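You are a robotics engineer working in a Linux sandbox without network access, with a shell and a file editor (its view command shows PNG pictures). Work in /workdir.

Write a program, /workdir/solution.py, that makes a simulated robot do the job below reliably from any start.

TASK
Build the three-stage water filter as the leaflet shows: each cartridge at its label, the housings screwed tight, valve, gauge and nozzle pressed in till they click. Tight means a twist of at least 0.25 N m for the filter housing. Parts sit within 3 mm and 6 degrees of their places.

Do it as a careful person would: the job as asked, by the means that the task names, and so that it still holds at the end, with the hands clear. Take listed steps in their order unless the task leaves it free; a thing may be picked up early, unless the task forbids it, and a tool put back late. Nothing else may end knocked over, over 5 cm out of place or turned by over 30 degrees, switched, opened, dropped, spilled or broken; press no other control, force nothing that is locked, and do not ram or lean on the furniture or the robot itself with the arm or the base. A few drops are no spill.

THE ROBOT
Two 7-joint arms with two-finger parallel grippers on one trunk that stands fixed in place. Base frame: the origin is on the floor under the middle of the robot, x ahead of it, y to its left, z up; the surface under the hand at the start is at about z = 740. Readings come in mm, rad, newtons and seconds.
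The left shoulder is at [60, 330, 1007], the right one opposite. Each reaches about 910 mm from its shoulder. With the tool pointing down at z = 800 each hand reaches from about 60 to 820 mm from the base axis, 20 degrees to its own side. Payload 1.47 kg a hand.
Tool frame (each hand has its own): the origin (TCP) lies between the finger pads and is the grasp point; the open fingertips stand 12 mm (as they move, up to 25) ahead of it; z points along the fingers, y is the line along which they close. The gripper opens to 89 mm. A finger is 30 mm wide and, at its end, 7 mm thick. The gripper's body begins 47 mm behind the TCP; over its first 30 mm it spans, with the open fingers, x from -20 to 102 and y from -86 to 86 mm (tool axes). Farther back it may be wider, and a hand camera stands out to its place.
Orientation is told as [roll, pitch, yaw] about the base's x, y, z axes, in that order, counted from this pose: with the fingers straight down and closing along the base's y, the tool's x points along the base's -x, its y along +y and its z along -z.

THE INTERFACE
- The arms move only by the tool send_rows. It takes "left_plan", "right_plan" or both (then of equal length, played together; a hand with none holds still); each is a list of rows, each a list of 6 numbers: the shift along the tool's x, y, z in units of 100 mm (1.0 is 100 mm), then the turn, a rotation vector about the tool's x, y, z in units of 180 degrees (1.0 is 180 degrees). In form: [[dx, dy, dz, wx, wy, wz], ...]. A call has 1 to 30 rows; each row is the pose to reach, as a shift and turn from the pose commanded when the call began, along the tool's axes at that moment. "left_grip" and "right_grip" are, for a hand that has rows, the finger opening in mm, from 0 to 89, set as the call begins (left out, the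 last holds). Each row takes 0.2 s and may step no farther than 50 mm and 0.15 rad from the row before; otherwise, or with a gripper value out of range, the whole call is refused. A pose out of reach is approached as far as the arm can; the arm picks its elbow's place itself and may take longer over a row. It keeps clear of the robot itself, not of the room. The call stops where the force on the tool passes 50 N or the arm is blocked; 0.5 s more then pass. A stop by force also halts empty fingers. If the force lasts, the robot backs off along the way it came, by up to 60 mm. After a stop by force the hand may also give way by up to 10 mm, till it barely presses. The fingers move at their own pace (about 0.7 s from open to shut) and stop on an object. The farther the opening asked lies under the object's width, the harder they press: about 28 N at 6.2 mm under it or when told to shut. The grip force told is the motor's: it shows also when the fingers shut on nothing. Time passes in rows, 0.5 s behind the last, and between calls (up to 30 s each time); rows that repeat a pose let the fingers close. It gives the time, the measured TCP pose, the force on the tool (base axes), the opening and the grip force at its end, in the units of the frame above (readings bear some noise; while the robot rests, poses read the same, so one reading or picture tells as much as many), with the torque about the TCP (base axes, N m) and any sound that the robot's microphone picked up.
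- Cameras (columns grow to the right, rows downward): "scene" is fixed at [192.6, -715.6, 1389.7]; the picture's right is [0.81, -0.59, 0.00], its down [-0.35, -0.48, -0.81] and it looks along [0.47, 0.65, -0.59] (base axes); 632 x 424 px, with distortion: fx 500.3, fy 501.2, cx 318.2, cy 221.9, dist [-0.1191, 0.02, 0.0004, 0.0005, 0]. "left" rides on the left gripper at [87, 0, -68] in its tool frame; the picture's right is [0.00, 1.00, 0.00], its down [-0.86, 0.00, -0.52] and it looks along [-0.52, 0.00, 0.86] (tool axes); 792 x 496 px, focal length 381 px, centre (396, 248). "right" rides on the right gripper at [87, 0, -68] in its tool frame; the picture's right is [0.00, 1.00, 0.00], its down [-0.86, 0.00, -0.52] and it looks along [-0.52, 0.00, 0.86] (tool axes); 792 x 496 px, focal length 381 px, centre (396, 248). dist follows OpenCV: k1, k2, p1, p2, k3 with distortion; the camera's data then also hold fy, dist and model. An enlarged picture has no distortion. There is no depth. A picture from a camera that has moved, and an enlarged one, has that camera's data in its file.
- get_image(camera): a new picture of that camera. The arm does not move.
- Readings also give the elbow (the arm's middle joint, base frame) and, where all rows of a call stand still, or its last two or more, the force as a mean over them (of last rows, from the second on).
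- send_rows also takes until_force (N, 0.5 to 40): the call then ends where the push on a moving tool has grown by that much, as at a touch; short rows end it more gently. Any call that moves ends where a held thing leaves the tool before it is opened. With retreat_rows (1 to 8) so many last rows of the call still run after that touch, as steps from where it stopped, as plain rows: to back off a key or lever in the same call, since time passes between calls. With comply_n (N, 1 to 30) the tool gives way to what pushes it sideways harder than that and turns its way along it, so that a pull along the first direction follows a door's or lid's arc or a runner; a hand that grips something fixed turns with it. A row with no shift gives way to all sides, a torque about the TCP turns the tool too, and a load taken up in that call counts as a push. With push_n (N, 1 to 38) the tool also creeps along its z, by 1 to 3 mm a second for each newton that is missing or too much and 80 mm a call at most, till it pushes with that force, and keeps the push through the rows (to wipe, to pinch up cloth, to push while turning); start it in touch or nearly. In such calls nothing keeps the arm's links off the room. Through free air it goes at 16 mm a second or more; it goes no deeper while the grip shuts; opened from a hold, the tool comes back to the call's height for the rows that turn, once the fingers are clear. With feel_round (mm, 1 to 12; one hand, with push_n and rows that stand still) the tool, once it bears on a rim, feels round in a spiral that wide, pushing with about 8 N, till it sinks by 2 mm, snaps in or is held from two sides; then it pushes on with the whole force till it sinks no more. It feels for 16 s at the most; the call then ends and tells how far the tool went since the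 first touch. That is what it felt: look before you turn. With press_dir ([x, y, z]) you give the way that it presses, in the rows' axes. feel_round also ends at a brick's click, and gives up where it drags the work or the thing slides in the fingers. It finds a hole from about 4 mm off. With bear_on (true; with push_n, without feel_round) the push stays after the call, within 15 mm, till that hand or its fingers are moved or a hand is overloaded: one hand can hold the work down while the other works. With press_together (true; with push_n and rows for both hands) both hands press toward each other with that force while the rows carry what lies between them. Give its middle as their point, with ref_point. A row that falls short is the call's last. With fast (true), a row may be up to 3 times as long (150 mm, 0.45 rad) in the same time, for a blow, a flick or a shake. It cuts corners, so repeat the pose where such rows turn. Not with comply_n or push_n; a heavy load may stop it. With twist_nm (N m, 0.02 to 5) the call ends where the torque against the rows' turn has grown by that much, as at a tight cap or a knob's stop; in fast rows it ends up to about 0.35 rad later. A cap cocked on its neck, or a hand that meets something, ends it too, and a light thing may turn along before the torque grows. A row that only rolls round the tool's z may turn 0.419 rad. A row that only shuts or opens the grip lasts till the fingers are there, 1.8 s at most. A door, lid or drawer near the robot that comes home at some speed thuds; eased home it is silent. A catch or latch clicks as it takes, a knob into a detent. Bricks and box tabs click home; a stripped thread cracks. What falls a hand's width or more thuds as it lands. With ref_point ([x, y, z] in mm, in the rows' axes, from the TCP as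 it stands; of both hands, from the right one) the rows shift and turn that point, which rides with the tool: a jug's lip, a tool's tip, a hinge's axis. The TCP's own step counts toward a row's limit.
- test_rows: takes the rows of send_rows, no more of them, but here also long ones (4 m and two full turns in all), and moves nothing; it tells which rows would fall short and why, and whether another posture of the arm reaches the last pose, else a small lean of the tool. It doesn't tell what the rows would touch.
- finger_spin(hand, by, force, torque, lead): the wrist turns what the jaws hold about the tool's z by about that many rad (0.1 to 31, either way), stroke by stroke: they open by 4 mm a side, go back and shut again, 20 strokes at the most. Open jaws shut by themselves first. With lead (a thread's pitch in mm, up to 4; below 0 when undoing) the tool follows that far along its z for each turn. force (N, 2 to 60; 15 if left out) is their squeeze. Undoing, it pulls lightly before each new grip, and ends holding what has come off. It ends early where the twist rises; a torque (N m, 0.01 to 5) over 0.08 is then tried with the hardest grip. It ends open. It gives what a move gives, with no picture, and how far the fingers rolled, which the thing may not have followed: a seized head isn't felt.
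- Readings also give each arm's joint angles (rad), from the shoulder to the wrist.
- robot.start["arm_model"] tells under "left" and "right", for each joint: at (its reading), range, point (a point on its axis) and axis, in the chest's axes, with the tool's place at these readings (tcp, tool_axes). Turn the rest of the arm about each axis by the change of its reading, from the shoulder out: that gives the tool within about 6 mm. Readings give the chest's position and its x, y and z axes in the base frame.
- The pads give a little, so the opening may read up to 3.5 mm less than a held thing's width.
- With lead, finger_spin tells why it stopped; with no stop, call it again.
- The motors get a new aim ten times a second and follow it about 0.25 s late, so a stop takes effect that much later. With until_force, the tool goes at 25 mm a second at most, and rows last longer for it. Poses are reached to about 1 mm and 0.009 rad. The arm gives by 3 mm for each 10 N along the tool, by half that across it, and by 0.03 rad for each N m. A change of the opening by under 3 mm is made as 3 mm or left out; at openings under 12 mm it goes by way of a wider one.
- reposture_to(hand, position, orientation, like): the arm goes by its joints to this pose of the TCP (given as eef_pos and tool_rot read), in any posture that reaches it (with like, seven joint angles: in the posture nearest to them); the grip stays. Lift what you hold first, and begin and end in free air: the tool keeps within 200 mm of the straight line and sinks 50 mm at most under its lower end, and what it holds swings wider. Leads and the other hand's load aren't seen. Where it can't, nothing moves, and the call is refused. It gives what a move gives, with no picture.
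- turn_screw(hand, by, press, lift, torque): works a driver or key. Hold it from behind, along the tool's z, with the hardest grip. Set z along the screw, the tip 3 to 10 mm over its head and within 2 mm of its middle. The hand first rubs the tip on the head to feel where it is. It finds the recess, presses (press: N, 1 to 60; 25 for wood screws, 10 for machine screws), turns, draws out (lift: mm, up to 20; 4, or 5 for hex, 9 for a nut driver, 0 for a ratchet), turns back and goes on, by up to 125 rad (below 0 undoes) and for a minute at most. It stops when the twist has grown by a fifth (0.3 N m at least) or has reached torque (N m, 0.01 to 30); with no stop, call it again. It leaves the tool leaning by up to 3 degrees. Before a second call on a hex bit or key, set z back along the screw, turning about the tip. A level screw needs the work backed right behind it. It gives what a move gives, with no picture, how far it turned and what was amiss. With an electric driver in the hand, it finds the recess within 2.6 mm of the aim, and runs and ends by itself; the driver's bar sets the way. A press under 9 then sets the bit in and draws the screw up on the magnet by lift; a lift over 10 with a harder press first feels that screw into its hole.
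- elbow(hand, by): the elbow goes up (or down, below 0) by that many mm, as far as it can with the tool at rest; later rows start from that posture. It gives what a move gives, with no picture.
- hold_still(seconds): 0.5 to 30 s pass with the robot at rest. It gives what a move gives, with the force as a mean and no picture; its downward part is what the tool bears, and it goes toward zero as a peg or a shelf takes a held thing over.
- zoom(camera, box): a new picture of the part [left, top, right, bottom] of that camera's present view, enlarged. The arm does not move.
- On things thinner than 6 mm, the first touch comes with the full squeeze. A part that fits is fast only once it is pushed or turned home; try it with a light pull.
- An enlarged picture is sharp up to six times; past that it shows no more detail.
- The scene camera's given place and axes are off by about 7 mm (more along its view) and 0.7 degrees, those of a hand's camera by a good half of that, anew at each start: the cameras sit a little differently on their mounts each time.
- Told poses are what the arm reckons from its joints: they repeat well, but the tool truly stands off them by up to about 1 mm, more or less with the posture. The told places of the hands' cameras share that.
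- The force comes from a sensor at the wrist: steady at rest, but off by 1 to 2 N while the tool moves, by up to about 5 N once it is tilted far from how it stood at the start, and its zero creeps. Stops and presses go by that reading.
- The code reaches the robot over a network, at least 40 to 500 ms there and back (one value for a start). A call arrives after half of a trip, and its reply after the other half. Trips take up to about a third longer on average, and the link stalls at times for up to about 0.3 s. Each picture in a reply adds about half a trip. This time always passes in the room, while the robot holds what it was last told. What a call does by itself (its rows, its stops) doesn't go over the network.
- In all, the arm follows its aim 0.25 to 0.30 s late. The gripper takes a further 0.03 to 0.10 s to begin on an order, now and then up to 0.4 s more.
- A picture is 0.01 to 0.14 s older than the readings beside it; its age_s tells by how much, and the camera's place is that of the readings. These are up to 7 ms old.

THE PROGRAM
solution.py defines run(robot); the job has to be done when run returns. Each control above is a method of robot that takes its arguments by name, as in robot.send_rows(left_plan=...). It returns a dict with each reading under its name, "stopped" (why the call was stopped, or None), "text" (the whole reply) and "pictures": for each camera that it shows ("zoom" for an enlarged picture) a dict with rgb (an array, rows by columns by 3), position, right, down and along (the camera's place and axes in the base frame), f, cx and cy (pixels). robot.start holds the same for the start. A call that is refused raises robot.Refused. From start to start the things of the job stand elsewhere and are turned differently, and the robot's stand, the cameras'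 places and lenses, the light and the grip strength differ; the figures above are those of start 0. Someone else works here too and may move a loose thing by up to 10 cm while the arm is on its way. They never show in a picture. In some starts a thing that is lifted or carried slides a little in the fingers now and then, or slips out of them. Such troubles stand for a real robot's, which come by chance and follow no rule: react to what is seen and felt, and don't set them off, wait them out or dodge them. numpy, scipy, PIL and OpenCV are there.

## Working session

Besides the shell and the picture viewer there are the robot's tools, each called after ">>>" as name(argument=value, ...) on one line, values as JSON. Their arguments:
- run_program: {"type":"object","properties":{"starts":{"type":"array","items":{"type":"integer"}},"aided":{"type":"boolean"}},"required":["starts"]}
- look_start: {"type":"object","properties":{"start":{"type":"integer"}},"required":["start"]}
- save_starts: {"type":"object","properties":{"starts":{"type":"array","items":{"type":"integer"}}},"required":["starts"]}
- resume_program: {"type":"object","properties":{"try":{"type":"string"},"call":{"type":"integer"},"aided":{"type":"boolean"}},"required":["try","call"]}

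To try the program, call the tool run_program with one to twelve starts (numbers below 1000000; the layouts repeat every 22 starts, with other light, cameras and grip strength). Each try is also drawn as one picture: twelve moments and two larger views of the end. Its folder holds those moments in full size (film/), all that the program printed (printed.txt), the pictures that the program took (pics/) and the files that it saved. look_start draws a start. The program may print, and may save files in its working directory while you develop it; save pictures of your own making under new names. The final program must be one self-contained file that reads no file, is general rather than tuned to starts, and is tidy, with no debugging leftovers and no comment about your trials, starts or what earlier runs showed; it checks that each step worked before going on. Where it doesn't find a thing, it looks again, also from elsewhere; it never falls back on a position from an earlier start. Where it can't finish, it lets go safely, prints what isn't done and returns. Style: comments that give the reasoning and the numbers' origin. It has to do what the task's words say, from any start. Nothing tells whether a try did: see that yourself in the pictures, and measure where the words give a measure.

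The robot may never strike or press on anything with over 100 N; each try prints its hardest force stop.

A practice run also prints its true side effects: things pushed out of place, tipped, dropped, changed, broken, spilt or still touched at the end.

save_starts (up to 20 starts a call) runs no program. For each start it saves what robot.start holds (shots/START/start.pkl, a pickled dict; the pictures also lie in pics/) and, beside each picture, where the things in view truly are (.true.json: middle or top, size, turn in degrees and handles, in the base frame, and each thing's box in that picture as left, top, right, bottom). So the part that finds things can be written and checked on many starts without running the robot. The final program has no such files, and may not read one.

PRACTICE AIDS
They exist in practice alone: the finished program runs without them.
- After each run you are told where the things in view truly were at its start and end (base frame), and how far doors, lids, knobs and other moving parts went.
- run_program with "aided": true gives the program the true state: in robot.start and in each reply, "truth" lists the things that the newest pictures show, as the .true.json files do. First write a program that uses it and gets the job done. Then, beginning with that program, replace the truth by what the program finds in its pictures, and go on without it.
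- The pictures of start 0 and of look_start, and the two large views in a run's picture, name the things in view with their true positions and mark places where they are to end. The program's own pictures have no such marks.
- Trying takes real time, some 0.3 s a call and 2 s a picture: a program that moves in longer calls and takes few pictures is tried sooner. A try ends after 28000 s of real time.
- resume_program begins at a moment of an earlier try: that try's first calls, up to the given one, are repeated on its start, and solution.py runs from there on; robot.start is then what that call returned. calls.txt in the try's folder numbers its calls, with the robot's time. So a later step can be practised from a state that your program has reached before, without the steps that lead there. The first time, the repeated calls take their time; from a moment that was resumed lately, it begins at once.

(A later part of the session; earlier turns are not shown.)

```bash
cd /workdir && cat src/p7_job.py | head -520
```

```text
# ---------------------------------------------------------------------------
# Keeping track of the things, and getting about among them.
# ---------------------------------------------------------------------------

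# What there is to find. Those things come first that hide or hold others.
STANDS = [HOLDER, FITTING_BLOCK, TUBE_BLOCK]
STOCK = [LEAFLET, *STANDS, *[RING] * 3, *CARTRIDGES.values(), *[HOUSING] * 3, VALVE, GAUGE, NOZZLE, *[TUBE] * 3]
IN_REACH = (150, -1050), (1150, 1050)
OVER_LEAFLET = 1020.0  # the leaflet is the tallest thing; its top stands at 1004
SURE, DOUBTFUL = 0.2, 0.12  # things have a merit of 0.25 to 0.7 where they are, and near 0 elsewhere


def viewpoint(eye, yaw, lean):
    """The tool pose that puts its camera at `eye`. At a lean of 31 degrees that looks straight down."""
    attitude = turn(z=rad(yaw)) @ pose(TOOL_DOWN) @ turn(y=rad(lean))
    return shift(*eye) @ attitude @ shift(*-CAMERA[:3, 3])


def backed(stance):
    return stance.tool @ shift(z=-stance.back)


class Bench:
    """The table with what is known to be on it, and the two arms."""

    def __init__(self, robot):
        self.arms = [Arm(robot, "left"), Arm(robot, "right")]
        self.things = []
        self.room = Room(self.arms, self.things, OVER_LEAFLET)
        self.manifold = self.table = None
        self.slid = {kind: np.zeros(3) for kind in STANDS}  # how far the hands have moved these

    def all_of(self, kind):
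        return [thing for thing in self.things if thing.kind is kind]

    def clicks(self):
        return sum(arm.clicks for arm in self.arms)

    # --- getting about ---

    def go(self, arm, tool, joints=None):
        """Takes an arm to a pose: straight if that is near, else up, across and down."""
        (joints,), _ = arm.chain.solve(tool, joints)
        if not self.room.straight(arm, tool, joints):
            self.rise(arm)
            for stop in self.room.route(arm, self.room.clear_above(arm, tool, joints)[1]):
                arm.swing(stop)
        arm.line(tool)

    def rise(self, arm):
        arm.ascend((self.room.clear_above(arm, arm.aim, arm.joints)[0] - arm.aim)[2, 3])

    def park(self, *arms):
        for arm in arms:
            if apart(arm.pose, parking(arm)) > 20:
                self.go(arm, parking(arm))

    def use(self, arm):
        """Only one arm at a time is over the table."""
        self.park(*(other for other in self.arms if other is not arm))

    def hover(self, stance, height=HOVER):
        arm = stance.arm
        self.use(arm)
        arm.grip(stance.opening)
        self.go(arm, raised(backed(stance), height), stance.joints)

    def withdraw(self, stance):
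        """Lets go of what the hand holds, and leaves it by the planned way."""
        arm = stance.arm
        arm.load = None
        arm.grip(stance.opening)
        if stance.back:
            arm.line(arm.aim @ shift(z=-stance.back), 8)
        arm.ascend(HOVER, 10)

    # --- looking ---

    def pictures_from(self, arm, tools):
        """Pictures from those of some poses that an arm can take safely."""
        views = []
        for tool in tools:
            joints, good = arm.chain.solve(tool)
            if good[0] and (self.room.clearance(arm, tool, joints)[:, 0] > (AMPLE - 5, -5)).all():
                self.use(arm)
                try:
                    self.go(arm, tool)
                except Refusal:
                    continue
                if not arm.load and arm.opening < WIDEST - 5:
                    arm.grip(WIDEST)
                views.append(arm.picture())
        return views

    def overview(self, aside=0.0):
        """Eight pictures from 460 mm above the table, which show each place in reach at least twice."""
        return [view for arm in self.arms for view in self.pictures_from(arm, [
            viewpoint((x - abs(aside), arm.side * y + aside, 1200), 180, 31)
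            for x, y in ((480, 560), (780, 520), (780, 170), (480, 170))])]

    def look_round(self, arm, spot, distance, count):
        """Pictures of a spot, from sides that differ as much as the arm allows."""
        tools = [viewpoint(spot, yaw, lean) @ CAMERA @ shift(z=-distance) @ inverse(CAMERA)
                 for lean in (45, 0, 60, 20) for yaw in range(180, 540, 30)]
        joints, good = arm.chain.solve(tools)
        good &= (self.room.clearance(arm, tools, joints).T > (AMPLE - 5, -5)).all(1)
        tools, chosen = [tool for tool, fine in zip(tools, good) if fine], []
        while tools and len(chosen) < count:
            chosen.append(max(tools, key=lambda tool: min((apart(tool @ CAMERA, other @ CAMERA) for other in chosen), default=0)))
        return self.pictures_from(arm, sorted(chosen, key=lambda tool: wrap(yaw_of(tool))))

    def working_arm(self):
        return max(self.arms, key=lambda arm: apart(arm.pose, parking(arm)))

    def nearest_arm(self, spot):
        return min(self.arms, key=lambda arm: np.linalg.norm(arm.chain.shoulder - spot))

    def survey(self):
        """Finds the manifold, calibrates both cameras on it, and then finds all the rest."""
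        for arm in self.arms:
            arm.mounting = np.eye(4)
            arm.ascend(max(0, OVER_LEAFLET + 90 - arm.pose[2, 3]))
        views, self.room.cruise = [], OVER_LEAFLET
        for aside in (0, 70, -70):
            self.things.clear()
            views = views[-8:] + self.overview(aside)
            self.table = Plan(views, [], *IN_REACH).table()
            for kind in (MANIFOLD, LEAFLET):
                worth, thing = Plan(views, self.things, *IN_REACH).search(kind, self.table)
                self.things += [thing] if worth > DOUBTFUL else []
            if len(self.things) == 2:
                break
        else:
            raise Trouble("the manifold and the leaflet are not to be seen")
        self.manifold, leaflet = self.things
        self.manifold.fitted, self.room.cruise = True, CRUISE
        middle = apply(self.manifold.pose, (0, 0, DECK))
        close = [view for arm in self.arms[::-1] for view in self.look_round(arm, middle + (0, 50 * arm.side, 0), 270, 4)]
        calibrate(self.arms, self.manifold, views + close)
        if merit(self.manifold, close, ()) < SURE:
            raise Trouble("the views of the manifold do not agree")
        self.things.remove(leaflet)  # it is found anew, now that the cameras are known
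        self.take_stock(views, *IN_REACH)
        for aside in (70, -70):
            if self.missing():
                self.take_stock(self.overview(aside), *IN_REACH)
        return close

    def missing(self):
        return list((collections.Counter(STOCK) - collections.Counter(thing.kind for thing in self.things)).elements())

    def take_stock(self, views, low, high, fallen=False):
        """Forgets the things that new pictures show to be gone, and looks for all that are missing.
        A poor match is looked at from nearer by."""
        for thing in list(self.things):
            inside = (low < thing.middle[:2]).all() and (thing.middle[:2] < high).all()
            if inside and not thing.fitted and self.gone(thing, views):
                self.things.remove(thing)
        for kind in self.missing():
            worth, thing = Plan(views, self.things, low, high).search(kind, self.table, fallen)
            if DOUBTFUL / 2 < worth < 1.4 * SURE:
                views = views + self.look_round(self.nearest_arm(thing.middle), thing.middle, 260, 3)
                worth, thing = Plan(views, self.things, low, high).search(kind, self.table, fallen)
            if worth > SURE:
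                self.things.append(thing)

    def gone(self, thing, views, doubt=3.0):
        """Whether pictures show that a thing is not where it was. If it is there, its pose is refined."""
        others = [other for other in self.things if other is not thing]
        some = thing.skin[::len(thing.kind.skin) // 30]
        views = best_views(thing, [view for view in views if view.sees(some, others).mean() > 0.4], others) if views else []
        if not views:
            return False
        guesses = [Thing(thing.kind, thing.pose)]
        if thing.kind is NOZZLE and abs(thing.pose[2, 2]) < 0.3:  # from afar, a shadow may have passed for its thin spout
            guesses.append(Thing(NOZZLE, thing.pose @ turn(z=2 * math.atan2(*thing.pose[2, 1::-1]))))
        for guess in guesses:
            fit(guess, views, others, (doubt, doubt, 0, 0, 0, doubt / max(thing.kind.radius, 40)))
        worth = [merit(guess, views, others) - 0.04 * i for i, guess in enumerate(guesses)]
        if max(worth) < DOUBTFUL:
            return True
        thing.pose = guesses[np.argmax(worth)].pose
        return False

    def search_near(self, spot):
        """Looks for what is missing: round a spot first, and then all over the table."""
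        spot = np.array([*spot[:2], TABLE])
        self.take_stock(self.look_round(self.nearest_arm(spot), spot, 360, 4), spot[:2] - 260, spot[:2] + 260, True)
        if self.missing():
            self.take_stock(self.overview(), *IN_REACH, True)


# ---------------------------------------------------------------------------
# Handling single things.
# ---------------------------------------------------------------------------

# The way of a fingertip that cocks a ring: its distance from the peg's axis, and its height. It comes
# down beside the ring, slides up the post below it, goes in over the peg, and lets the ring down.
COCKING = [(34, 80), (34, 45), (34, 13), (25, 13.5), (24.6, 15.3), (24.3, 17), (24, 19), (23, 21), (21.5, 22),
           (19.5, 22.7), (19.5, 22.7), (22, 23.5), (25, 25), (28, 26), (31, 28)]
COCKING_OPENING = 66  # the other finger stays clear of the ring


def at_rest(thing):
    """The pose into which a thing settles on the table, with its axis upright or level."""
    axis = thing.pose[:3, 2]
    settled = unit(axis * ((0, 0, 1) if abs(axis[2]) > 0.7 else (1, 1, 0)))
    where = shift(*thing.middle) @ turn(*np.cross(axis, settled)) @ shift(*-thing.middle) @ thing.pose
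    return raised(where, TABLE - apply(where, thing.kind.fine)[:, 2].min())


class Hands(Bench):
    """Picking things up and setting them down."""

    def picks(self, thing, anyhow=False):
        """The ways to take a part so that it can be fitted, or else to take a thing anyhow."""
        if thing.kind is not RING:
            return self.room.picks(itertools.chain(rod_grips(thing) if thing.kind not in STANDS else (),
                                                   loose_grips(thing) if anyhow else ()))
        peg, side, spare = self.peg_under(thing), self.raised_side(thing), 0
        sides = [(0, spin[:3, 0]) for spin in ROUND[::2]] if side is None else [(0, side)]
        if self.needs_cocking(thing):  # best where it overhangs most, and the hand can roll
            sides = [(ramp((peg - thing.middle) @ side, 0.5, 2) + min(self.cocking_ways(thing, side, ring_attitude(side)))[0], side)
                     for _, side in sides]
            spare = RING_RADIUS  # for that the tool goes over the ring's middle
        return self.room.picks(ring_grips(thing, sides, TABLE if peg is None else peg[2]), spare)

    def holder_of(self, ring):
        return next((holder for holder in self.all_of(HOLDER) if holder.distance(ring.middle) < 8), None)

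    def riders(self, stand):
        """The parts that lie on a stand or stick in it."""
        return [thing for thing in self.things if thing is not stand
                and (self.holder_of(thing) is stand if thing.kind is RING else stand.distance(thing.skin).min() < -4)]

    def peg_under(self, ring):
        """The top of the holder's post or the manifold's boss that a ring lies on, if any."""
        pegs = [apply(holder.pose, (x, 0, PEG_TOP)) for holder in self.all_of(HOLDER) for x in POSTS]
        pegs += [apply(self.manifold.pose, (x, 0, BOSS_TOP)) for x in BOSSES]
        return next((peg for peg in pegs if np.linalg.norm(peg - ring.middle) < 22), None)

    def raised_side(self, ring):
        """The side at which a ring stands up, if it does. Round a peg it can lie flat only within 2.1 mm
        of the middle; riding on the peg, it is farther off by 0.8 mm for each degree of its tilt."""
        peg, slope = self.peg_under(ring), -ring.pose[:3, 2] * (1, 1, 0)
        evidence = 30 * slope if peg is None else 45 * slope + (peg - ring.middle) * (1, 1, 0)
        return unit(evidence) if np.linalg.norm(evidence) > 4 else None

    def needs_cocking(self, thing):
        return thing.kind is RING and self.holder_of(thing) and self.raised_side(thing) is None

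    def cocking_ways(self, ring, side, attitude):
        """The tool's ways for cocking a ring, each with its cost. Rolled outward, the pad gets under
        the ring's overhang like a ramp; upright, it lifts by friction alone."""
        foot, room = self.peg_under(ring) - PEG_TOP * UP, self.room.without(self.holder_of(ring))
        points, needs = probe(COCKING_OPENING)
        for roll in (20, 10, 0):
            hand = turn(*rad(roll) * np.cross(UP, side)) @ ring_tool(np.zeros(3), side, attitude, COCKING_OPENING)
            way = [shift(*foot + reach * side + height * UP) @ hand for reach, height in COCKING]
            cramped = room.gaps(np.array([apply(tool, points) for tool in way]), needs, ring)[0].min() < 0
            yield (20 - roll) / 15 + 3 * cramped, way

    def come_to(self, thing, plan):
        """Hovers over a thing, ready to grip it. It or a neighbour may have been moved since they were
        last seen. One picture can mislead in the hand's shadow, so it only calls for a closer look."""
        for _ in range(3):
            move = plan()
            if not move:
                raise Trouble(f"there is no way to move the {thing.kind.name}")
            self.hover(move.pick)
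            view, before = move.pick.arm.picture(), thing.pose
            for other in [other for other in self.things if not other.fitted and other.distance(thing.middle) < 150]:
                if self.gone(other, [view]) and not other.doubted:
                    other.doubted = True
                    raise Trouble(f"the {other.kind.name} seems not to be where it was")
            tool = thing.pose @ inverse(before) @ move.pick.tool
            if apart(tool, move.pick.tool) < 3 and twisted(tool, move.pick.tool) < 0.3:
                return move._replace(pick=move.pick._replace(tool=tool))
        raise Trouble(f"the {thing.kind.name} does not keep still")

    def reach_in(self, stance):
        """Goes from the hover to the grip, stopping at any touch."""
        arm = stance.arm
        arm.line(raised(backed(stance), arm.aim[2, 3] - backed(stance)[2, 3]))
        for tool in (backed(stance), stance.tool) if stance.back else (stance.tool,):
            if arm.touch(tool, 5, 2.5) and apart(arm.pose, tool) > 2.5:
                raise Trouble("the fingers met something on their way")
        arm.settle(stance.tool)

    @staticmethod
    def close_on(arm, thing, held, least, most):
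        """Shuts the fingers, which have to stop between two openings."""
        arm.grip(0)
        if not least < arm.opening < most:
            raise Trouble(f"the fingers did not close on the {thing.kind.name}", None if thing.fitted else thing)
        arm.load, arm.held = thing, held

    def grasp(self, thing, plan):
        """Takes hold of a thing as `plan` says, and returns that move."""
        move = self.come_to(thing, plan)
        arm = move.pick.arm
        if thing.kind is RING:
            for attempt in itertools.count():
                if not self.needs_cocking(thing):
                    break
                if attempt == 3:
                    raise Trouble("the seal ring does not come up")
                self.cock(thing, move.pick)
                move = self.come_to(thing, plan)
                arm = move.pick.arm
            self.reach_in(move.pick)
            # The ring is 4 mm high, so the fingertips have to be right down; yet they must not drag.
            if arm.touch(raised(arm.aim, -7), 2, 0.6):
                arm.follow([raised(arm.aim, 0.5)])
            self.close_on(arm, thing, inverse(arm.pose) @ thing.pose, 2.5, 16)
        else:
            # The pads' give hides up to 3.5 mm, and a part may roll to a narrower side.
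            self.reach_in(move.pick)
            self.close_on(arm, thing, move.grip.held, 5 if move.grip.swing else max(5, move.grip.width - 10), move.grip.width + 6)
        return move

    def take(self, thing, plan):
        """Picks a thing up, and returns the arm."""
        arm = self.grasp(thing, plan).pick.arm
        if arm.touch(raised(arm.aim, 30), 14, 3):
            raise Trouble(f"the {thing.kind.name} is stuck")
        return arm

    def slides(self, stand):
        """The poses to which a stand can be slid. It has to end within 5 cm of its place; 36 mm leave
        some room for the nudges that it gets when its parts are taken."""
        room = Room(self.arms, [thing for thing in self.things if thing not in self.riders(stand)])
        for spin in ROUND[::2]:
            way = [shift(*share * (36 * spin[:3, 0] - self.slid[stand.kind])) @ stand.pose for share in (0.3, 0.6, 1)]
            if room.free(stand, way):
                yield way[-1]

    def slide(self, stand, plan):
        """Slides a block or the holder along the table: what is not lifted can't be dropped."""
        move = self.grasp(stand, plan)
        arm, before, riders = move.pick.arm, stand.middle, self.riders(stand)
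        arm.touch(raised(move.put.tool, arm.aim[2, 3] + 0.5 - move.put.tool[2, 3]), 10, 3)
        way = (stand.middle - before) * (1, 1, 0)
        self.slid[stand.kind] += way
        for rider in riders:
            rider.pose = shift(*way) @ rider.pose
        self.withdraw(move.put)
        stand.pose = raised(stand.pose, before[2] - stand.middle[2])
        self.gone(stand, [arm.picture()], 5)

    def cock(self, ring, stance):
        """A ring lies too close round its peg for a finger to get inside. So one finger pushes its
        wall inward and upward, till that side rides on top of the peg."""
        arm = stance.arm
        side = unit(stance.tool[:3, 1] * (1, 1, 0))
        side *= np.sign(side @ (stance.tool[:3, 3] - ring.middle))
        ways = list(self.cocking_ways(ring, side, pose(stance.tool[:3, :3])))
        way = next((way for _, way in sorted(ways) if arm.chain.solve(way, stance.joints)[1].all()), ways[-1][1])
        arm.grip(COCKING_OPENING)
        arm.line(way[0])
        self.reach_in(stance._replace(tool=way[2], back=0))
        arm.line(way[3], 3)
        arm.follow(way[4:])
        arm.line(way[0], 12)
        view = arm.picture()
        self.gone(self.holder_of(ring), [view], 4)
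        ring.pose = shift(*self.peg_under(ring) - 4 * side - 1.5 * UP) @ turn(*rad(4) * np.cross(side, UP))
        fit(ring, [view], self.things, (4, 4, 1, 0.04, 0.04, 0))

    def measure_load(self, arm, view, felt=False):
        """Finds how a part really sits in the fingers. They keep it in their middle plane, but in
        that plane it may have slid or swung. These look much alike, unless the height of its end has
        just been `felt`. A ring may tip about the line along which it is held.
        Each guess is a slide, a doubt, and a handicap for how unlikely it is."""
        thing, axis = arm.load, arm.load.pose[:3, 2]
        if thing.kind is RING:
            frame = arm.pose @ shift(z=fingertip(arm.opening))
            guesses = [(0, (1.5, 1, 1, 0.08, 0.04, 0), 0), (0, (4, 1.5, 3, 0.3, 0.15, 0), 0.06)]
        else:
            sideways = unit(np.cross(arm.pose[:3, 1], axis))
            pads = apply(arm.pose, (0, 0, fingertip(arm.opening) - PAD))
            frame = pose(np.column_stack([sideways, np.cross(axis, sideways), axis]),
                         thing.pose[:3, 3] + axis * (axis @ (pads - thing.pose[:3, 3])))
            spin = thing.kind.one_sided
            firm, loose = (0.8, 0.6, 1.2, 0.008, 0.02, 0.2 * spin), (2.5, 0.6, 2.5, 0.008, 0.1, 0.3 * spin)
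            guesses = [(slide, firm, 0.03 * bool(slide)) for slide in range(-18, 7, 3)]
            guesses += [(slide, loose, 0.14) for slide in range(-15, 6, 5)]
            if felt:
                guesses = [(0, np.multiply(loose, (1, 1, 0.2, 1, 1, 1)), 0)]
        others = [other for other in self.things if other is not thing]
        usual, tried = len(support(thing, [view], others)), []
        for slide, doubt, handicap in guesses:
            guess = Thing(thing.kind, shift(*slide * axis) @ thing.pose)
            fit(guess, [view], others, doubt, frame)
            # Summed, not averaged: a guess that explains more of the part's length is the better one.
            tried.append(((support(guess, [view], others) - 0.3).sum() - handicap * usual, guess.pose))
        thing.pose = max(tried, key=lambda entry: entry[0])[1]
        arm.held = inverse(arm.pose) @ thing.pose

    @staticmethod
    def present_grip(arm):
        """The grip by which the load is aimed. A ring counts as lying flat at the height of the
        fingertips, as it falls flat when it is let go."""
        if arm.load.kind is not RING:
            return Grip(0, arm.pose, arm.held, arm.opening + 1)
        tips = apply(arm.pose, [(x, 0, fingertip(arm.opening)) for x in (-PAD, PAD)])[:, 2].min()
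        return Grip(0, arm.pose, inverse(arm.pose) @ shift(*arm.load.middle[:2], tips), 6)

    def put(self, arm, goals, rise=HOVER):
        """The stance in which an arm's load gets to one of some poses."""
        stance = self.room.put(arm, arm.load, self.present_grip(arm), goals, rise)
        if not stance:
            raise Trouble(f"the {arm.load.kind.name} is held so that it can't be set down")
        return stance

    def table_poses(self, thing):
        """Groups of poses in which a thing could rest on the free table, with room all round for a
        hand. Its present attitude comes first, and the places that both arms reach best."""
        spots = np.array([(x, y, TABLE + 10.0) for x in range(340, 700, 20) for y in range(-400, 401, 20)
                          if cv2.pointPolygonTest(self.table, (x, y), True) > 60])
        room = np.min([other.distance(spots) for other in self.things if other is not thing], 0)
        costs, chosen = 3 * ramp(room, 130, 50) + np.hypot(spots[:, 0] - 460, spots[:, 1] / 1.5) / 150, []
        for i in np.argsort(costs):
            if room[i] > 55 and all(np.linalg.norm(spots[i] - spot) > 110 for spot in chosen):
                chosen.append(spots[i])
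        rests = [rest for rest, _ in thing.kind.rests if rest[2, 2] > -0.5 and apply(rest, thing.kind.fine)[:, 2].min() < 1]
        if thing.kind is RING:
            rests = [shift(z=3)]
        elif abs(thing.pose[2, 2]) < 0.25:
            rests.insert(0, shift(*-thing.middle[:2], -apply(thing.pose, thing.kind.fine)[:, 2].min()) @ thing.pose)
        for rest, spot in itertools.product(rests, chosen[:3]):
            yield [shift(*spot[:2], TABLE) @ spin @ rest for spin in ROUND[::2]]

    def set_down(self, arm, goals):
        """Sets the load down gently on the table, and sees where it has come to rest."""
        thing, stance = arm.load, self.put(arm, goals)
        self.go(arm, raised(stance.tool, 40), stance.joints)
        arm.touch(raised(arm.aim, TABLE - 8 - thing.skin[:, 2].min()), 3)
        arm.follow([raised(arm.aim, 0.5)])
        thing.pose = arm.pose @ self.present_grip(arm).held
        self.withdraw(stance)
        thing.pose = at_rest(thing)
        if self.gone(thing, [arm.picture()], 6):
            raise Trouble(f"the {thing.kind.name} has rolled away", thing)

    def from_above(self, thing, tips, width, turning=0.0):
        """The easiest stance of a hand along a standing part's axis, with the fingertips `tips` mm over
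        that part's foot, from which the wrist can turn it by some angle. A spout has to lie along the pads."""
        grips = [grip_at(0, thing.pose @ shift(z=tips + PAD) @ spin @ pose(TOOL_DOWN), width, thing.pose)
                 for spin in ROUND[::12 if thing.kind is NOZZLE else 1]]
        stances = [self.room.stance(strain + 0.2 * (apart(arm.pose, parking(arm)) < 20), arm, grips[i].tool, joints, thing, thing.pose, width)
                   for arm in self.arms for strain, i, joints in self.room.reachable(arm, [grip.tool for grip in grips], 45)
                   if arm.chain.can_roll(joints, turning)]
        if not any(stances):
            raise Trouble(f"no hand gets at the {thing.kind.name} from above")
        return min(filter(None, stances), key=lambda stance: stance.cost)

    def set_fingers_on(self, thing, opening):
        """Sets the fingertips lightly on top of a standing part. Returns the arm and how high the part's foot is."""
        top = thing.kind.top
        stance = self.from_above(thing, top + 6, opening)._replace(opening=opening, back=0)
        arm = stance.arm
        self.hover(stance, 15)
        arm.touch(raised(stance.tool, -20), 3)
        return arm, arm.pose[2, 3] - fingertip(opening) - top


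# ---------------------------------------------------------------------------
# The job.
# ---------------------------------------------------------------------------

TIGHT = 0.45     # N m: the 0.25 asked for, and room for the thread's friction and the sensor's error
HARDEST = 47.0   # N: push fits take up to 45, and the robot stops at 50
SEALED = 5.0     # mm over its home: here a fitting has passed its seal, stands firm and meets its catch
# For each fitting: the fingertips' height and its width where it is held from above.
TOP_GRIPS = {VALVE: (55, 12), GAUGE: (32, 38), NOZZLE: (49, 8)}
ATTEMPTS = 8


class Place:
    """Where a part belongs. Over the manifold's foot, its lower end meets what guides it at the
    height `entry`, is let go at `rest`, and ends at `home`."""

    def __init__(self, kind, frame, entry, rest, home):
        self.kind, self.frame, self.entry, self.rest, self.home = kind, frame, entry, rest, home
        self.thing, self.done = None, False
        self.clicks = 0  # how many had been heard before the part was put in
        self.goals = [(0, raised(frame, rest) @ spin) for spin in ROUND]
        self.rise = max(entry - rest + 28, HOVER)


def upright(where):
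    """The attitude nearest to a pose's in which its z axis points up."""
    axis = np.cross(where[:3, 2], UP)
    return turn(*unit(axis) * tilt_of(where)) @ pose(where[:3, :3])


class Job(Hands):
    def __init__(self, robot):
        super().__init__(robot)
        self.places = []
        self.lost = []  # where things were last seen

    def lay_out(self, views):
        """The places in the leaflet's order. Each cartridge has the colour of its label."""
        def at(x, y=0.0, facing=0.0):
            return self.manifold.pose @ shift(x, y) @ turn(z=rad(facing))

        def share(label, colour):
            points = apply(self.manifold.pose, label.skin(3))
            return sum(view.sample(view.colours[colour], view.project(points)[0])[view.sees(points, self.things)].sum(dtype=float)
                       for view in views)

        colours = max(itertools.permutations(CARTRIDGES), key=lambda order: np.prod([1 + share(*pair) for pair in zip(LABELS, order)]))
        tube_top = DECK + 88
        self.places = [
            *(Place(RING, at(x), BOSS_TOP, BOSS_TOP + 3, DECK) for x in BOSSES),
            *(Place(TUBE, at(x), BOSS_TOP, DECK, DECK) for x in BOSSES),
```

```bash
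cd /workdir && sed -n 520,890p src/p7_job.py
```

```text
            *(Place(TUBE, at(x), BOSS_TOP, DECK, DECK) for x in BOSSES),
            *(Place(CARTRIDGES[colour], at(x), tube_top, BOSS_TOP, BOSS_TOP) for x, colour in zip(BOSSES, colours)),
            *(Place(HOUSING, at(x), tube_top, BOSS_TOP - 3, DECK + RING_HEIGHT) for x in BOSSES),
            *(Place(kind, at(*port, facing), PORT_TOP, PORT_TOP - STEM + SEALED, PORT_TOP - STEM)
              for kind, port, facing in ((VALVE, VALVE_PORT, -90), (GAUGE, GAUGE_PORT, 0), (NOZZLE, NOZZLE_PORT, 0)))]

    # --- getting a part into a hand ---

    def direct(self, thing, place, room=None, limit=DEAREST):
        """The move straight to a place. A ring that leans steeply has to be laid flat first."""
        if thing.kind is RING and tilt_of(thing.pose) > rad(22):
            return None
        return (room or self.room).move(thing, self.picks(thing), place.goals, place.rise, limit)

    def move_to(self, thing, goals, picks, limit=DEAREST):
        """Takes a thing to one of some poses, if that can be done."""
        def plan():
            return self.room.move(thing, self.picks(thing, True), goals, HOVER, limit)

        if not goals or not self.room.move(thing, picks, goals, HOVER, limit):
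            return False
        if thing.kind in STANDS:
            self.slide(thing, plan)
        else:
            self.set_down(self.take(thing, plan), goals)
        return True

    def draw_near(self, ring):
        """Slides the holder toward the robot, if a ring on it lies beyond the reach of an upright hand."""
        holder = self.holder_of(ring)
        outward = (ring.middle - self.nearest_arm(ring.middle).chain.shoulder) * (1, 1, 0)
        if not holder or np.linalg.norm(outward) < UPRIGHT_REACH:
            return False
        gains = [((holder.pose - where)[:3, 3] @ unit(outward), where) for where in self.slides(holder)]
        return self.move_to(holder, [(ramp(gain, 36, 15), where) for gain, where in gains if gain > 15], self.picks(holder, True))

    def bring_near(self, thing, place, room):
        """Takes a part to a stopover on the table if that makes its way easier. Says whether it has a way then."""
        direct = self.direct(thing, place, room)
        if direct and direct.cost < CHEAP:
            return True
        if thing.kind is RING and self.draw_near(thing):
            return self.bring_near(thing, place, room)
        picks = self.picks(thing, True)
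        for poses in itertools.islice(self.table_poses(thing), 9 if self.room.first_pick(thing, picks) else 0):
            alike = abs(poses[0][2, 2]) > 0.5 and not thing.kind.one_sided
            onward = [self.direct(Thing(thing.kind, where), place, room.without(thing), CHEAP) for where in poses[:1 if alike else None]]
            goals = [(move.cost / 2, where) for move, where in zip(itertools.cycle(onward), poses) if move]
            if self.move_to(thing, goals, picks, direct.cost - REGRIP if direct else DEAREST):
                return True
        return bool(direct)

    def make_room(self, thing):
        """Moves a neighbour away from a part that no hand gets at, best one that alone is to blame.
        Another part is set aside, a stand is slid."""
        picks = self.picks(thing, True)
        near = [other for other in self.things if other is not thing and not other.fitted and other.kind is not LEAFLET
                and other.distance(thing.skin).min() < 70 and not (other.kind is RING and self.holder_of(other))]
        for other in sorted(near, key=lambda other: (not self.room.without(other).first_pick(thing, picks), other.distance(thing.middle))):
            if other.kind in STANDS:
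                freed = [(self.room.without(other, Thing(other.kind, where)).first_pick(thing, picks), where) for where in self.slides(other)]
                goals = [(pick.cost, where) for pick, where in freed if pick]
            else:
                goals = [(i, where) for i, poses in enumerate(self.table_poses(other)) for where in poses]
            if self.move_to(other, goals, self.picks(other, True)):
                return True
        return False

    def find_way(self, thing, place, room):
        for _ in range(3):
            if self.bring_near(thing, place, room):
                return
            if not self.make_room(thing):
                break
        raise Trouble(f"no hand gets at the {thing.kind.name}")

    def prepare(self):
        """The housings will bar the way to fittings that lie behind the manifold, so those are fetched
        beforehand. The gauge goes first, as it topples at a touch; then those that need no room made."""
        built = [Thing(HOUSING, raised(place.frame, place.home)) for place in self.places if place.kind is HOUSING]

        def room():
            return Room(self.arms, built + [thing for thing in self.things if thing.kind in (MANIFOLD, LEAFLET, *STANDS, *TOP_GRIPS)])

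        places = sorted((place for place in self.places if place.kind in TOP_GRIPS), key=lambda place: place.kind is not GAUGE)
        for place in [place for place in places if not self.bring_near(self.loose(place)[0], place, room())]:
            self.find_way(self.loose(place)[0], place, room())

    def loose(self, place):
        """The parts that there are for a place. One that lies on the manifold is in the way, so it comes first."""
        things = [thing for thing in self.all_of(place.kind) if not thing.fitted]
        if not things:
            raise Trouble(f"no {place.kind.name} is to be seen")
        return [thing for thing in things if self.manifold.distance(thing.skin).min() < 3 and thing.skin[:, 2].min() > TABLE + 5] or things

    def fetch(self, place):
        """Takes the handiest part for a place, and returns the arm."""
        loose = self.loose(place)
        thing = min(loose, key=lambda thing: getattr(self.direct(thing, place), "cost", DEAREST)) if len(loose) > 1 else loose[0]
        self.find_way(thing, place, self.room)
        return self.take(thing, lambda: self.direct(thing, place))

    # --- fitting it ---

    def mouth(self, place, view):
        """Where a part's lower end has to enter, as seen in the same picture as the part: so the
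        errors of the arm and the camera cancel. A core tube may lean in its bore."""
        manifold = Thing(MANIFOLD, self.manifold.pose)
        fit(manifold, [view], [thing for thing in self.things if thing is not self.manifold], (0.8, 0.8, 0.5, 0, 0, 0))
        foot = manifold.pose @ inverse(self.manifold.pose) @ place.frame
        if place.kind in CARTRIDGES.values():
            tube = min(self.all_of(TUBE), key=lambda tube: apart(tube.pose, foot))
            tube.pose = raised(foot, DECK)
            fit(tube, [view], self.things, (0.3, 0.3, 0.3, 0.015, 0.015, 0), raised(foot, BOSS_TOP - 7))
            return apply(tube.pose, (0, 0, place.entry - DECK)), foot[:3, 3]
        return apply(foot, (0, 0, place.entry)), foot[:3, 3]

    def aim(self, arm, place, felt):
        """Holds the load upright just over its place. Returns the stance, the mouth and the foot of that
        place, and the tool's pose for the load's lower end at the origin. The load is measured from
        24 mm up: lower down, the mouth's rim would be taken for its own."""
        thing = arm.load
        goals = place.goals
        for gap in (36, 16, 16) if thing.kind is RING else (24, 24, 24):
            stance = self.put(arm, goals, place.rise)
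            self.go(arm, raised(stance.tool, place.entry - place.rest + gap), stance.joints)
            view = arm.picture()
            self.measure_load(arm, view, felt)
            if thing.kind is RING and tilt_of(thing.pose) > rad(25):
                raise Trouble("the seal ring hangs askew")
            mouth, foot = self.mouth(place, view)
            held = self.present_grip(arm).held
            now = arm.pose @ held
            goals = [(3 * twisted(spin, np.eye(4)), shift(*foot + place.rest * UP) @ upright(now) @ spin) for spin in ROUND]
            if gap < 36 and tilt_of(now) < rad(3) and np.linalg.norm((now[:3, 3] - mouth)[:2]) < 4:
                break
        tool = upright(now) @ inverse(held)
        arm.settle(shift(*mouth + 14 * UP) @ tool)  # still clear, if the load has slid since
        return stance, mouth, foot, tool

    def insert(self, arm, place):
        """Aims the load at its place, lowers it by feel, and lets it go."""
        thing, fitting, place.clicks = arm.load, place.kind in TOP_GRIPS, self.clicks()
        for attempt in range(3):
            stance, mouth, foot, tool = self.aim(arm, place, attempt > 0)
            rest = foot + place.rest * UP
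            if thing.kind is RING:
                # The inner finger comes to rest on the boss, and from there the ring falls round it.
                arm.touch(shift(*mouth - 3 * UP) @ tool, 2, 0.8)
                break
            # A fitting meets its seal 4 mm down. Other parts may seem up to 12 mm higher than they are, after a slide.
            aimed = mouth[2] - 3.5 if fitting else rest[2]
            self.lower(arm, aimed, [shift(*point) @ tool for point in (mouth - 5 * UP, rest - 4 * UP)])
            entered = thing.pose[2, 3] < min(mouth[2] - 1.5, aimed + 12)
            if entered and fitting:
                # Only a push tells the seal, which yields, from the port's rim. The grip passes on some 22 N.
                self.push_past_seal(arm, rest, 18 + 4 * attempt)
                entered = thing.pose[2, 3] < mouth[2] - 6
            if entered:
                break
            # What holds it up is a rim, which tells how high its end truly is.
            rims = [mouth[2], foot[2] + BOSS_TOP] if thing.kind is HOUSING else [mouth[2]]
            rim = min(rims, key=lambda height: abs(height - thing.pose[2, 3]))
            arm.held = inverse(arm.pose) @ raised(thing.pose, rim - thing.pose[2, 3])
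            arm.ascend(mouth[2] + 24 - rim, 8)
        else:
            raise Trouble(f"the {thing.kind.name} does not go into its place")
        unsure = thing.kind in (TUBE, *CARTRIDGES.values()) and abs(thing.pose[2, 3] - rest[2]) > 2.5
        arm.follow([raised(arm.aim, 0.5)])
        self.withdraw(stance)
        if not fitting:
            self.see_in_place(thing, place, arm.picture(), place.home if thing.kind is RING else place.rest)
        if unsure:
            self.feel_in_place(thing, place)
        place.thing, thing.fitted = thing, True

    @staticmethod
    def lower(arm, height, way):
        """Lowers the load till it rests. Where a rim holds it up, the hand feels round for the hole:
        gently, or the part would swing in the fingers."""
        for tool in way:
            if arm.touch(tool, 3.5):
                break
        before = math.inf
        while height + 1.8 < arm.load.pose[2, 3] < before - 1.5:
            before = arm.load.pose[2, 3]
            arm.follow([arm.aim] * 2, push_n=5, feel_round=4, press_dir=(-arm.aim[2, :3]).tolist())
            if arm.load.pose[2, 3] > height:
                arm.follow([raised(arm.aim, 1)])
                arm.touch(raised(arm.aim, height - 4 - arm.load.pose[2, 3]), 3.5)

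    def push_past_seal(self, arm, foot, force):
        """Sets a fitting upright in the mouth of its port, and pushes it in so far that it stands alone."""
        self.measure_load(arm, arm.picture())
        now = arm.load.pose
        if tilt_of(now) > rad(2):
            arm.line(shift(*foot[:2], now[2, 3] + 0.5) @ upright(now) @ inverse(arm.held), 1)
        arm.press(force, now[2, 3] - foot[2] - 1.2)

    def see_in_place(self, thing, place, view, height):
        """Makes sure that a round part stands at its place."""
        others = [other for other in self.things if other is not thing]
        seat = raised(place.frame, height)
        seated = Thing(thing.kind, seat)
        fit(seated, [view], others, (0.8, 0.8, 1, 0.02, 0.02, 0), seat)
        worth = merit(seated, [view], others)
        if thing.kind is RING:
            cocked = [Thing(RING, seat @ way @ shift(3, 0, 7.5) @ turn(y=rad(16))) for way in ROUND[::3]]
            for guess in cocked:
                fit(guess, [view], others, (3, 3, 1, 0.06, 0.06, 0))
            guess = max(cocked, key=lambda guess: merit(guess, [view], others))
            if merit(guess, [view], others) > worth + 0.03 and tilt_of(guess.pose) > rad(8):
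                thing.pose = guess.pose
                raise Trouble("the seal ring lies cocked on its boss")
        if worth < DOUBTFUL:
            raise Trouble(f"the {thing.kind.name} is not at its place", thing)
        thing.pose = seat

    def feel_in_place(self, thing, place):
        """Makes sure by touch that a part is down. A core tube is the highest thing at its boss, so
        for a cartridge the fingers come down on either side of it."""
        arm, foot = self.set_fingers_on(thing, 22 * (thing.kind in CARTRIDGES.values()))
        arm.ascend(HOVER)
        thing.pose = raised(place.frame, foot - TABLE)
        if abs(foot - TABLE - place.home) > 2.5:
            fit(thing, [arm.picture()], self.things, (3, 3, 0, 0, 0, 0))
            raise Trouble(f"the {thing.kind.name} is not down in its place", None if foot > TABLE + place.home else thing)

    def tighten(self, place):
        """Screws a housing down on its ring, and feels that it is down. The thread's pitch is 3 mm."""
        thing = place.thing
        stance = self.from_above(thing, 76, 54)
        arm = stance.arm
        self.hover(stance, 40)
        self.reach_in(stance)
        tight = any("torque" in arm.call("finger_spin", None, hand=arm.name, by=22, force=20, torque=TIGHT, lead=3)
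                    for _ in range(2))
        self.withdraw(stance)
        self.feel_in_place(thing, place)
        if not tight:
            raise Trouble("the housing does not come tight")

    def inspect(self, place):
        """Finds how deep a fitting stands in its port, how it leans and which way it faces."""
        thing = place.thing
        others = [other for other in self.things if other is not thing]
        views = self.look_round(self.working_arm(), apply(place.frame, (0, 0, 75)), 230, 3)
        seat = raised(place.frame, place.rest)
        guesses = [Thing(thing.kind, raised(seat, height) @ spin) for height in (-4, 3)
                   for spin in (ROUND[::2] if thing.kind.one_sided else ROUND[:1])]
        # Few of its edges tell its turn, so one round is spent on that alone.
        for doubt, keep in (((0.4, 0.4, 2.5, 0.03, 0.03, 0.15), 4), ((0.3, 0.3, 1, 0.02, 0.02, 0.07), 3),
                            ((0, 0, 0, 0, 0, 0.15), 3), ((0.2, 0.2, 0.5, 0.01, 0.01, 0.03), 1)):
            for guess in guesses:
                fit(guess, views, others, doubt, seat, rough=keep > 3)
            guesses = sorted(guesses, key=lambda guess: -merit(guess, views, others))[:keep]
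        if merit(guesses[0], views, others) < DOUBTFUL:
            raise Trouble(f"the {thing.kind.name} is not in its port", thing)
        thing.pose = guesses[0].pose
        if thing.kind is GAUGE:
            thing.pose = thing.pose @ turn(z=dial_turn(thing, views))

    def seat(self, place):
        """Turns a fitting the way the leaflet shows, and presses it home. That takes more than the
        grip can pass on, so the fingertips bear on the shoulder of valve or nozzle, or on the gauge's rim."""
        thing = place.thing
        for attempt in range(6):
            self.inspect(place)
            error = wrap(yaw_of(place.frame) - yaw_of(thing.pose))
            height = thing.pose[2, 3] - TABLE
            # The gauge meets its catch only 1 mm over its home, so the height alone proves nothing.
            # Without a click, a part is home only if the hardest push has thrice failed to move it.
            home = height < place.home + SEALED / 2 and (self.clicks() > place.clicks or attempt > 2)
            if home and abs(error) < rad(2.5 + attempt / 2):
                return
            error = np.clip(error, -2.4, 2.4)  # the wrist's range always has room for this much
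            tips, width = TOP_GRIPS[thing.kind]
            stance = self.from_above(thing, tips, width, error)
            arm = stance.arm
            self.hover(stance, 45)
            self.reach_in(stance)
            self.close_on(arm, thing, inverse(stance.tool) @ thing.pose, width - 4, width + 4)
            arm.settle(shift(*place.frame[:2, 3], TABLE + height) @ turn(z=yaw_of(thing.pose) + error) @ inverse(arm.held))
            if not home and thing.kind is not GAUGE:
                arm.press(HARDEST, 20)
            self.withdraw(stance)
            if not home and thing.kind is GAUGE:
                arm, _ = self.set_fingers_on(thing, 26)
                arm.press(HARDEST - 3, 20)
                arm.ascend(20)
        raise Trouble(f"the {thing.kind.name} does not go home")

    def fill(self, place):
        if not place.thing:
            arm = next((arm for arm in self.arms if arm.load), None) or self.fetch(place)
            self.insert(arm, place)
        if place.kind is HOUSING:
            self.tighten(place)
        elif place.kind in TOP_GRIPS:
            self.seat(place)
        place.done = True

    # --- when something goes wrong ---

    def free_hand(self, arm):
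        """Leaves an arm empty and above the things."""
        if arm.load and not arm.load.fitted:
            self.rise(arm)
            # If the fingers are in the way, it has to drop the last bit.
            self.set_down(arm, [(i + drop, raised(where, drop)) for i, poses in enumerate(self.table_poses(arm.load))
                                for where in poses for drop in (0, 12, 24, 48)])
        arm.load = None
        if apart(arm.pose, parking(arm)) > 20:
            arm.grip(arm.opening + 14)
            self.rise(arm)

    def recover(self):
        """Frees the hands, and looks where the trouble was."""
        spot = self.lost.pop() if self.lost else self.working_arm().pose[:3, 3]
        for arm in self.arms:
            self.free_hand(arm)
        self.search_near(spot)

    def persist(self, step, *arguments):
        """Does a step. After trouble it recovers and tries anew."""
        for attempt in range(ATTEMPTS):
            try:
                if attempt and self.places:
                    self.recover()
                return step(*arguments)
            except Trouble as trouble:
                print(f"Trying again, as {trouble}.")
                if trouble.lost:
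                    self.things.remove(trouble.lost)
                    self.lost.append(trouble.lost.middle)
                    for place in self.places:
                        if place.thing is trouble.lost:
                            place.thing, place.done = None, False
        raise Trouble(f"{ATTEMPTS} attempts have failed")

    def build(self):
        self.lay_out(self.persist(self.survey))
        for place in self.places:
            if place is self.places[3]:
                self.persist(self.prepare)
            self.persist(self.fill, place)

    def leave(self):
        """Sets down whatever is still held, and takes the hands away."""
        for arm in self.arms:
            try:
                self.free_hand(arm)
                self.park(arm)
            except Trouble as trouble:
                print(f"The {arm.name} arm stays where it is, as {trouble}.")


def run(robot):
    job = Job(robot)
    try:
        job.build()
    except Trouble as trouble:
        undone = [place.kind.name for place in job.places if not place.done] or ["all parts"]
        print(f"Giving up, as {trouble}. Not fitted: {', '.join(undone)}.")
    job.leave()
```

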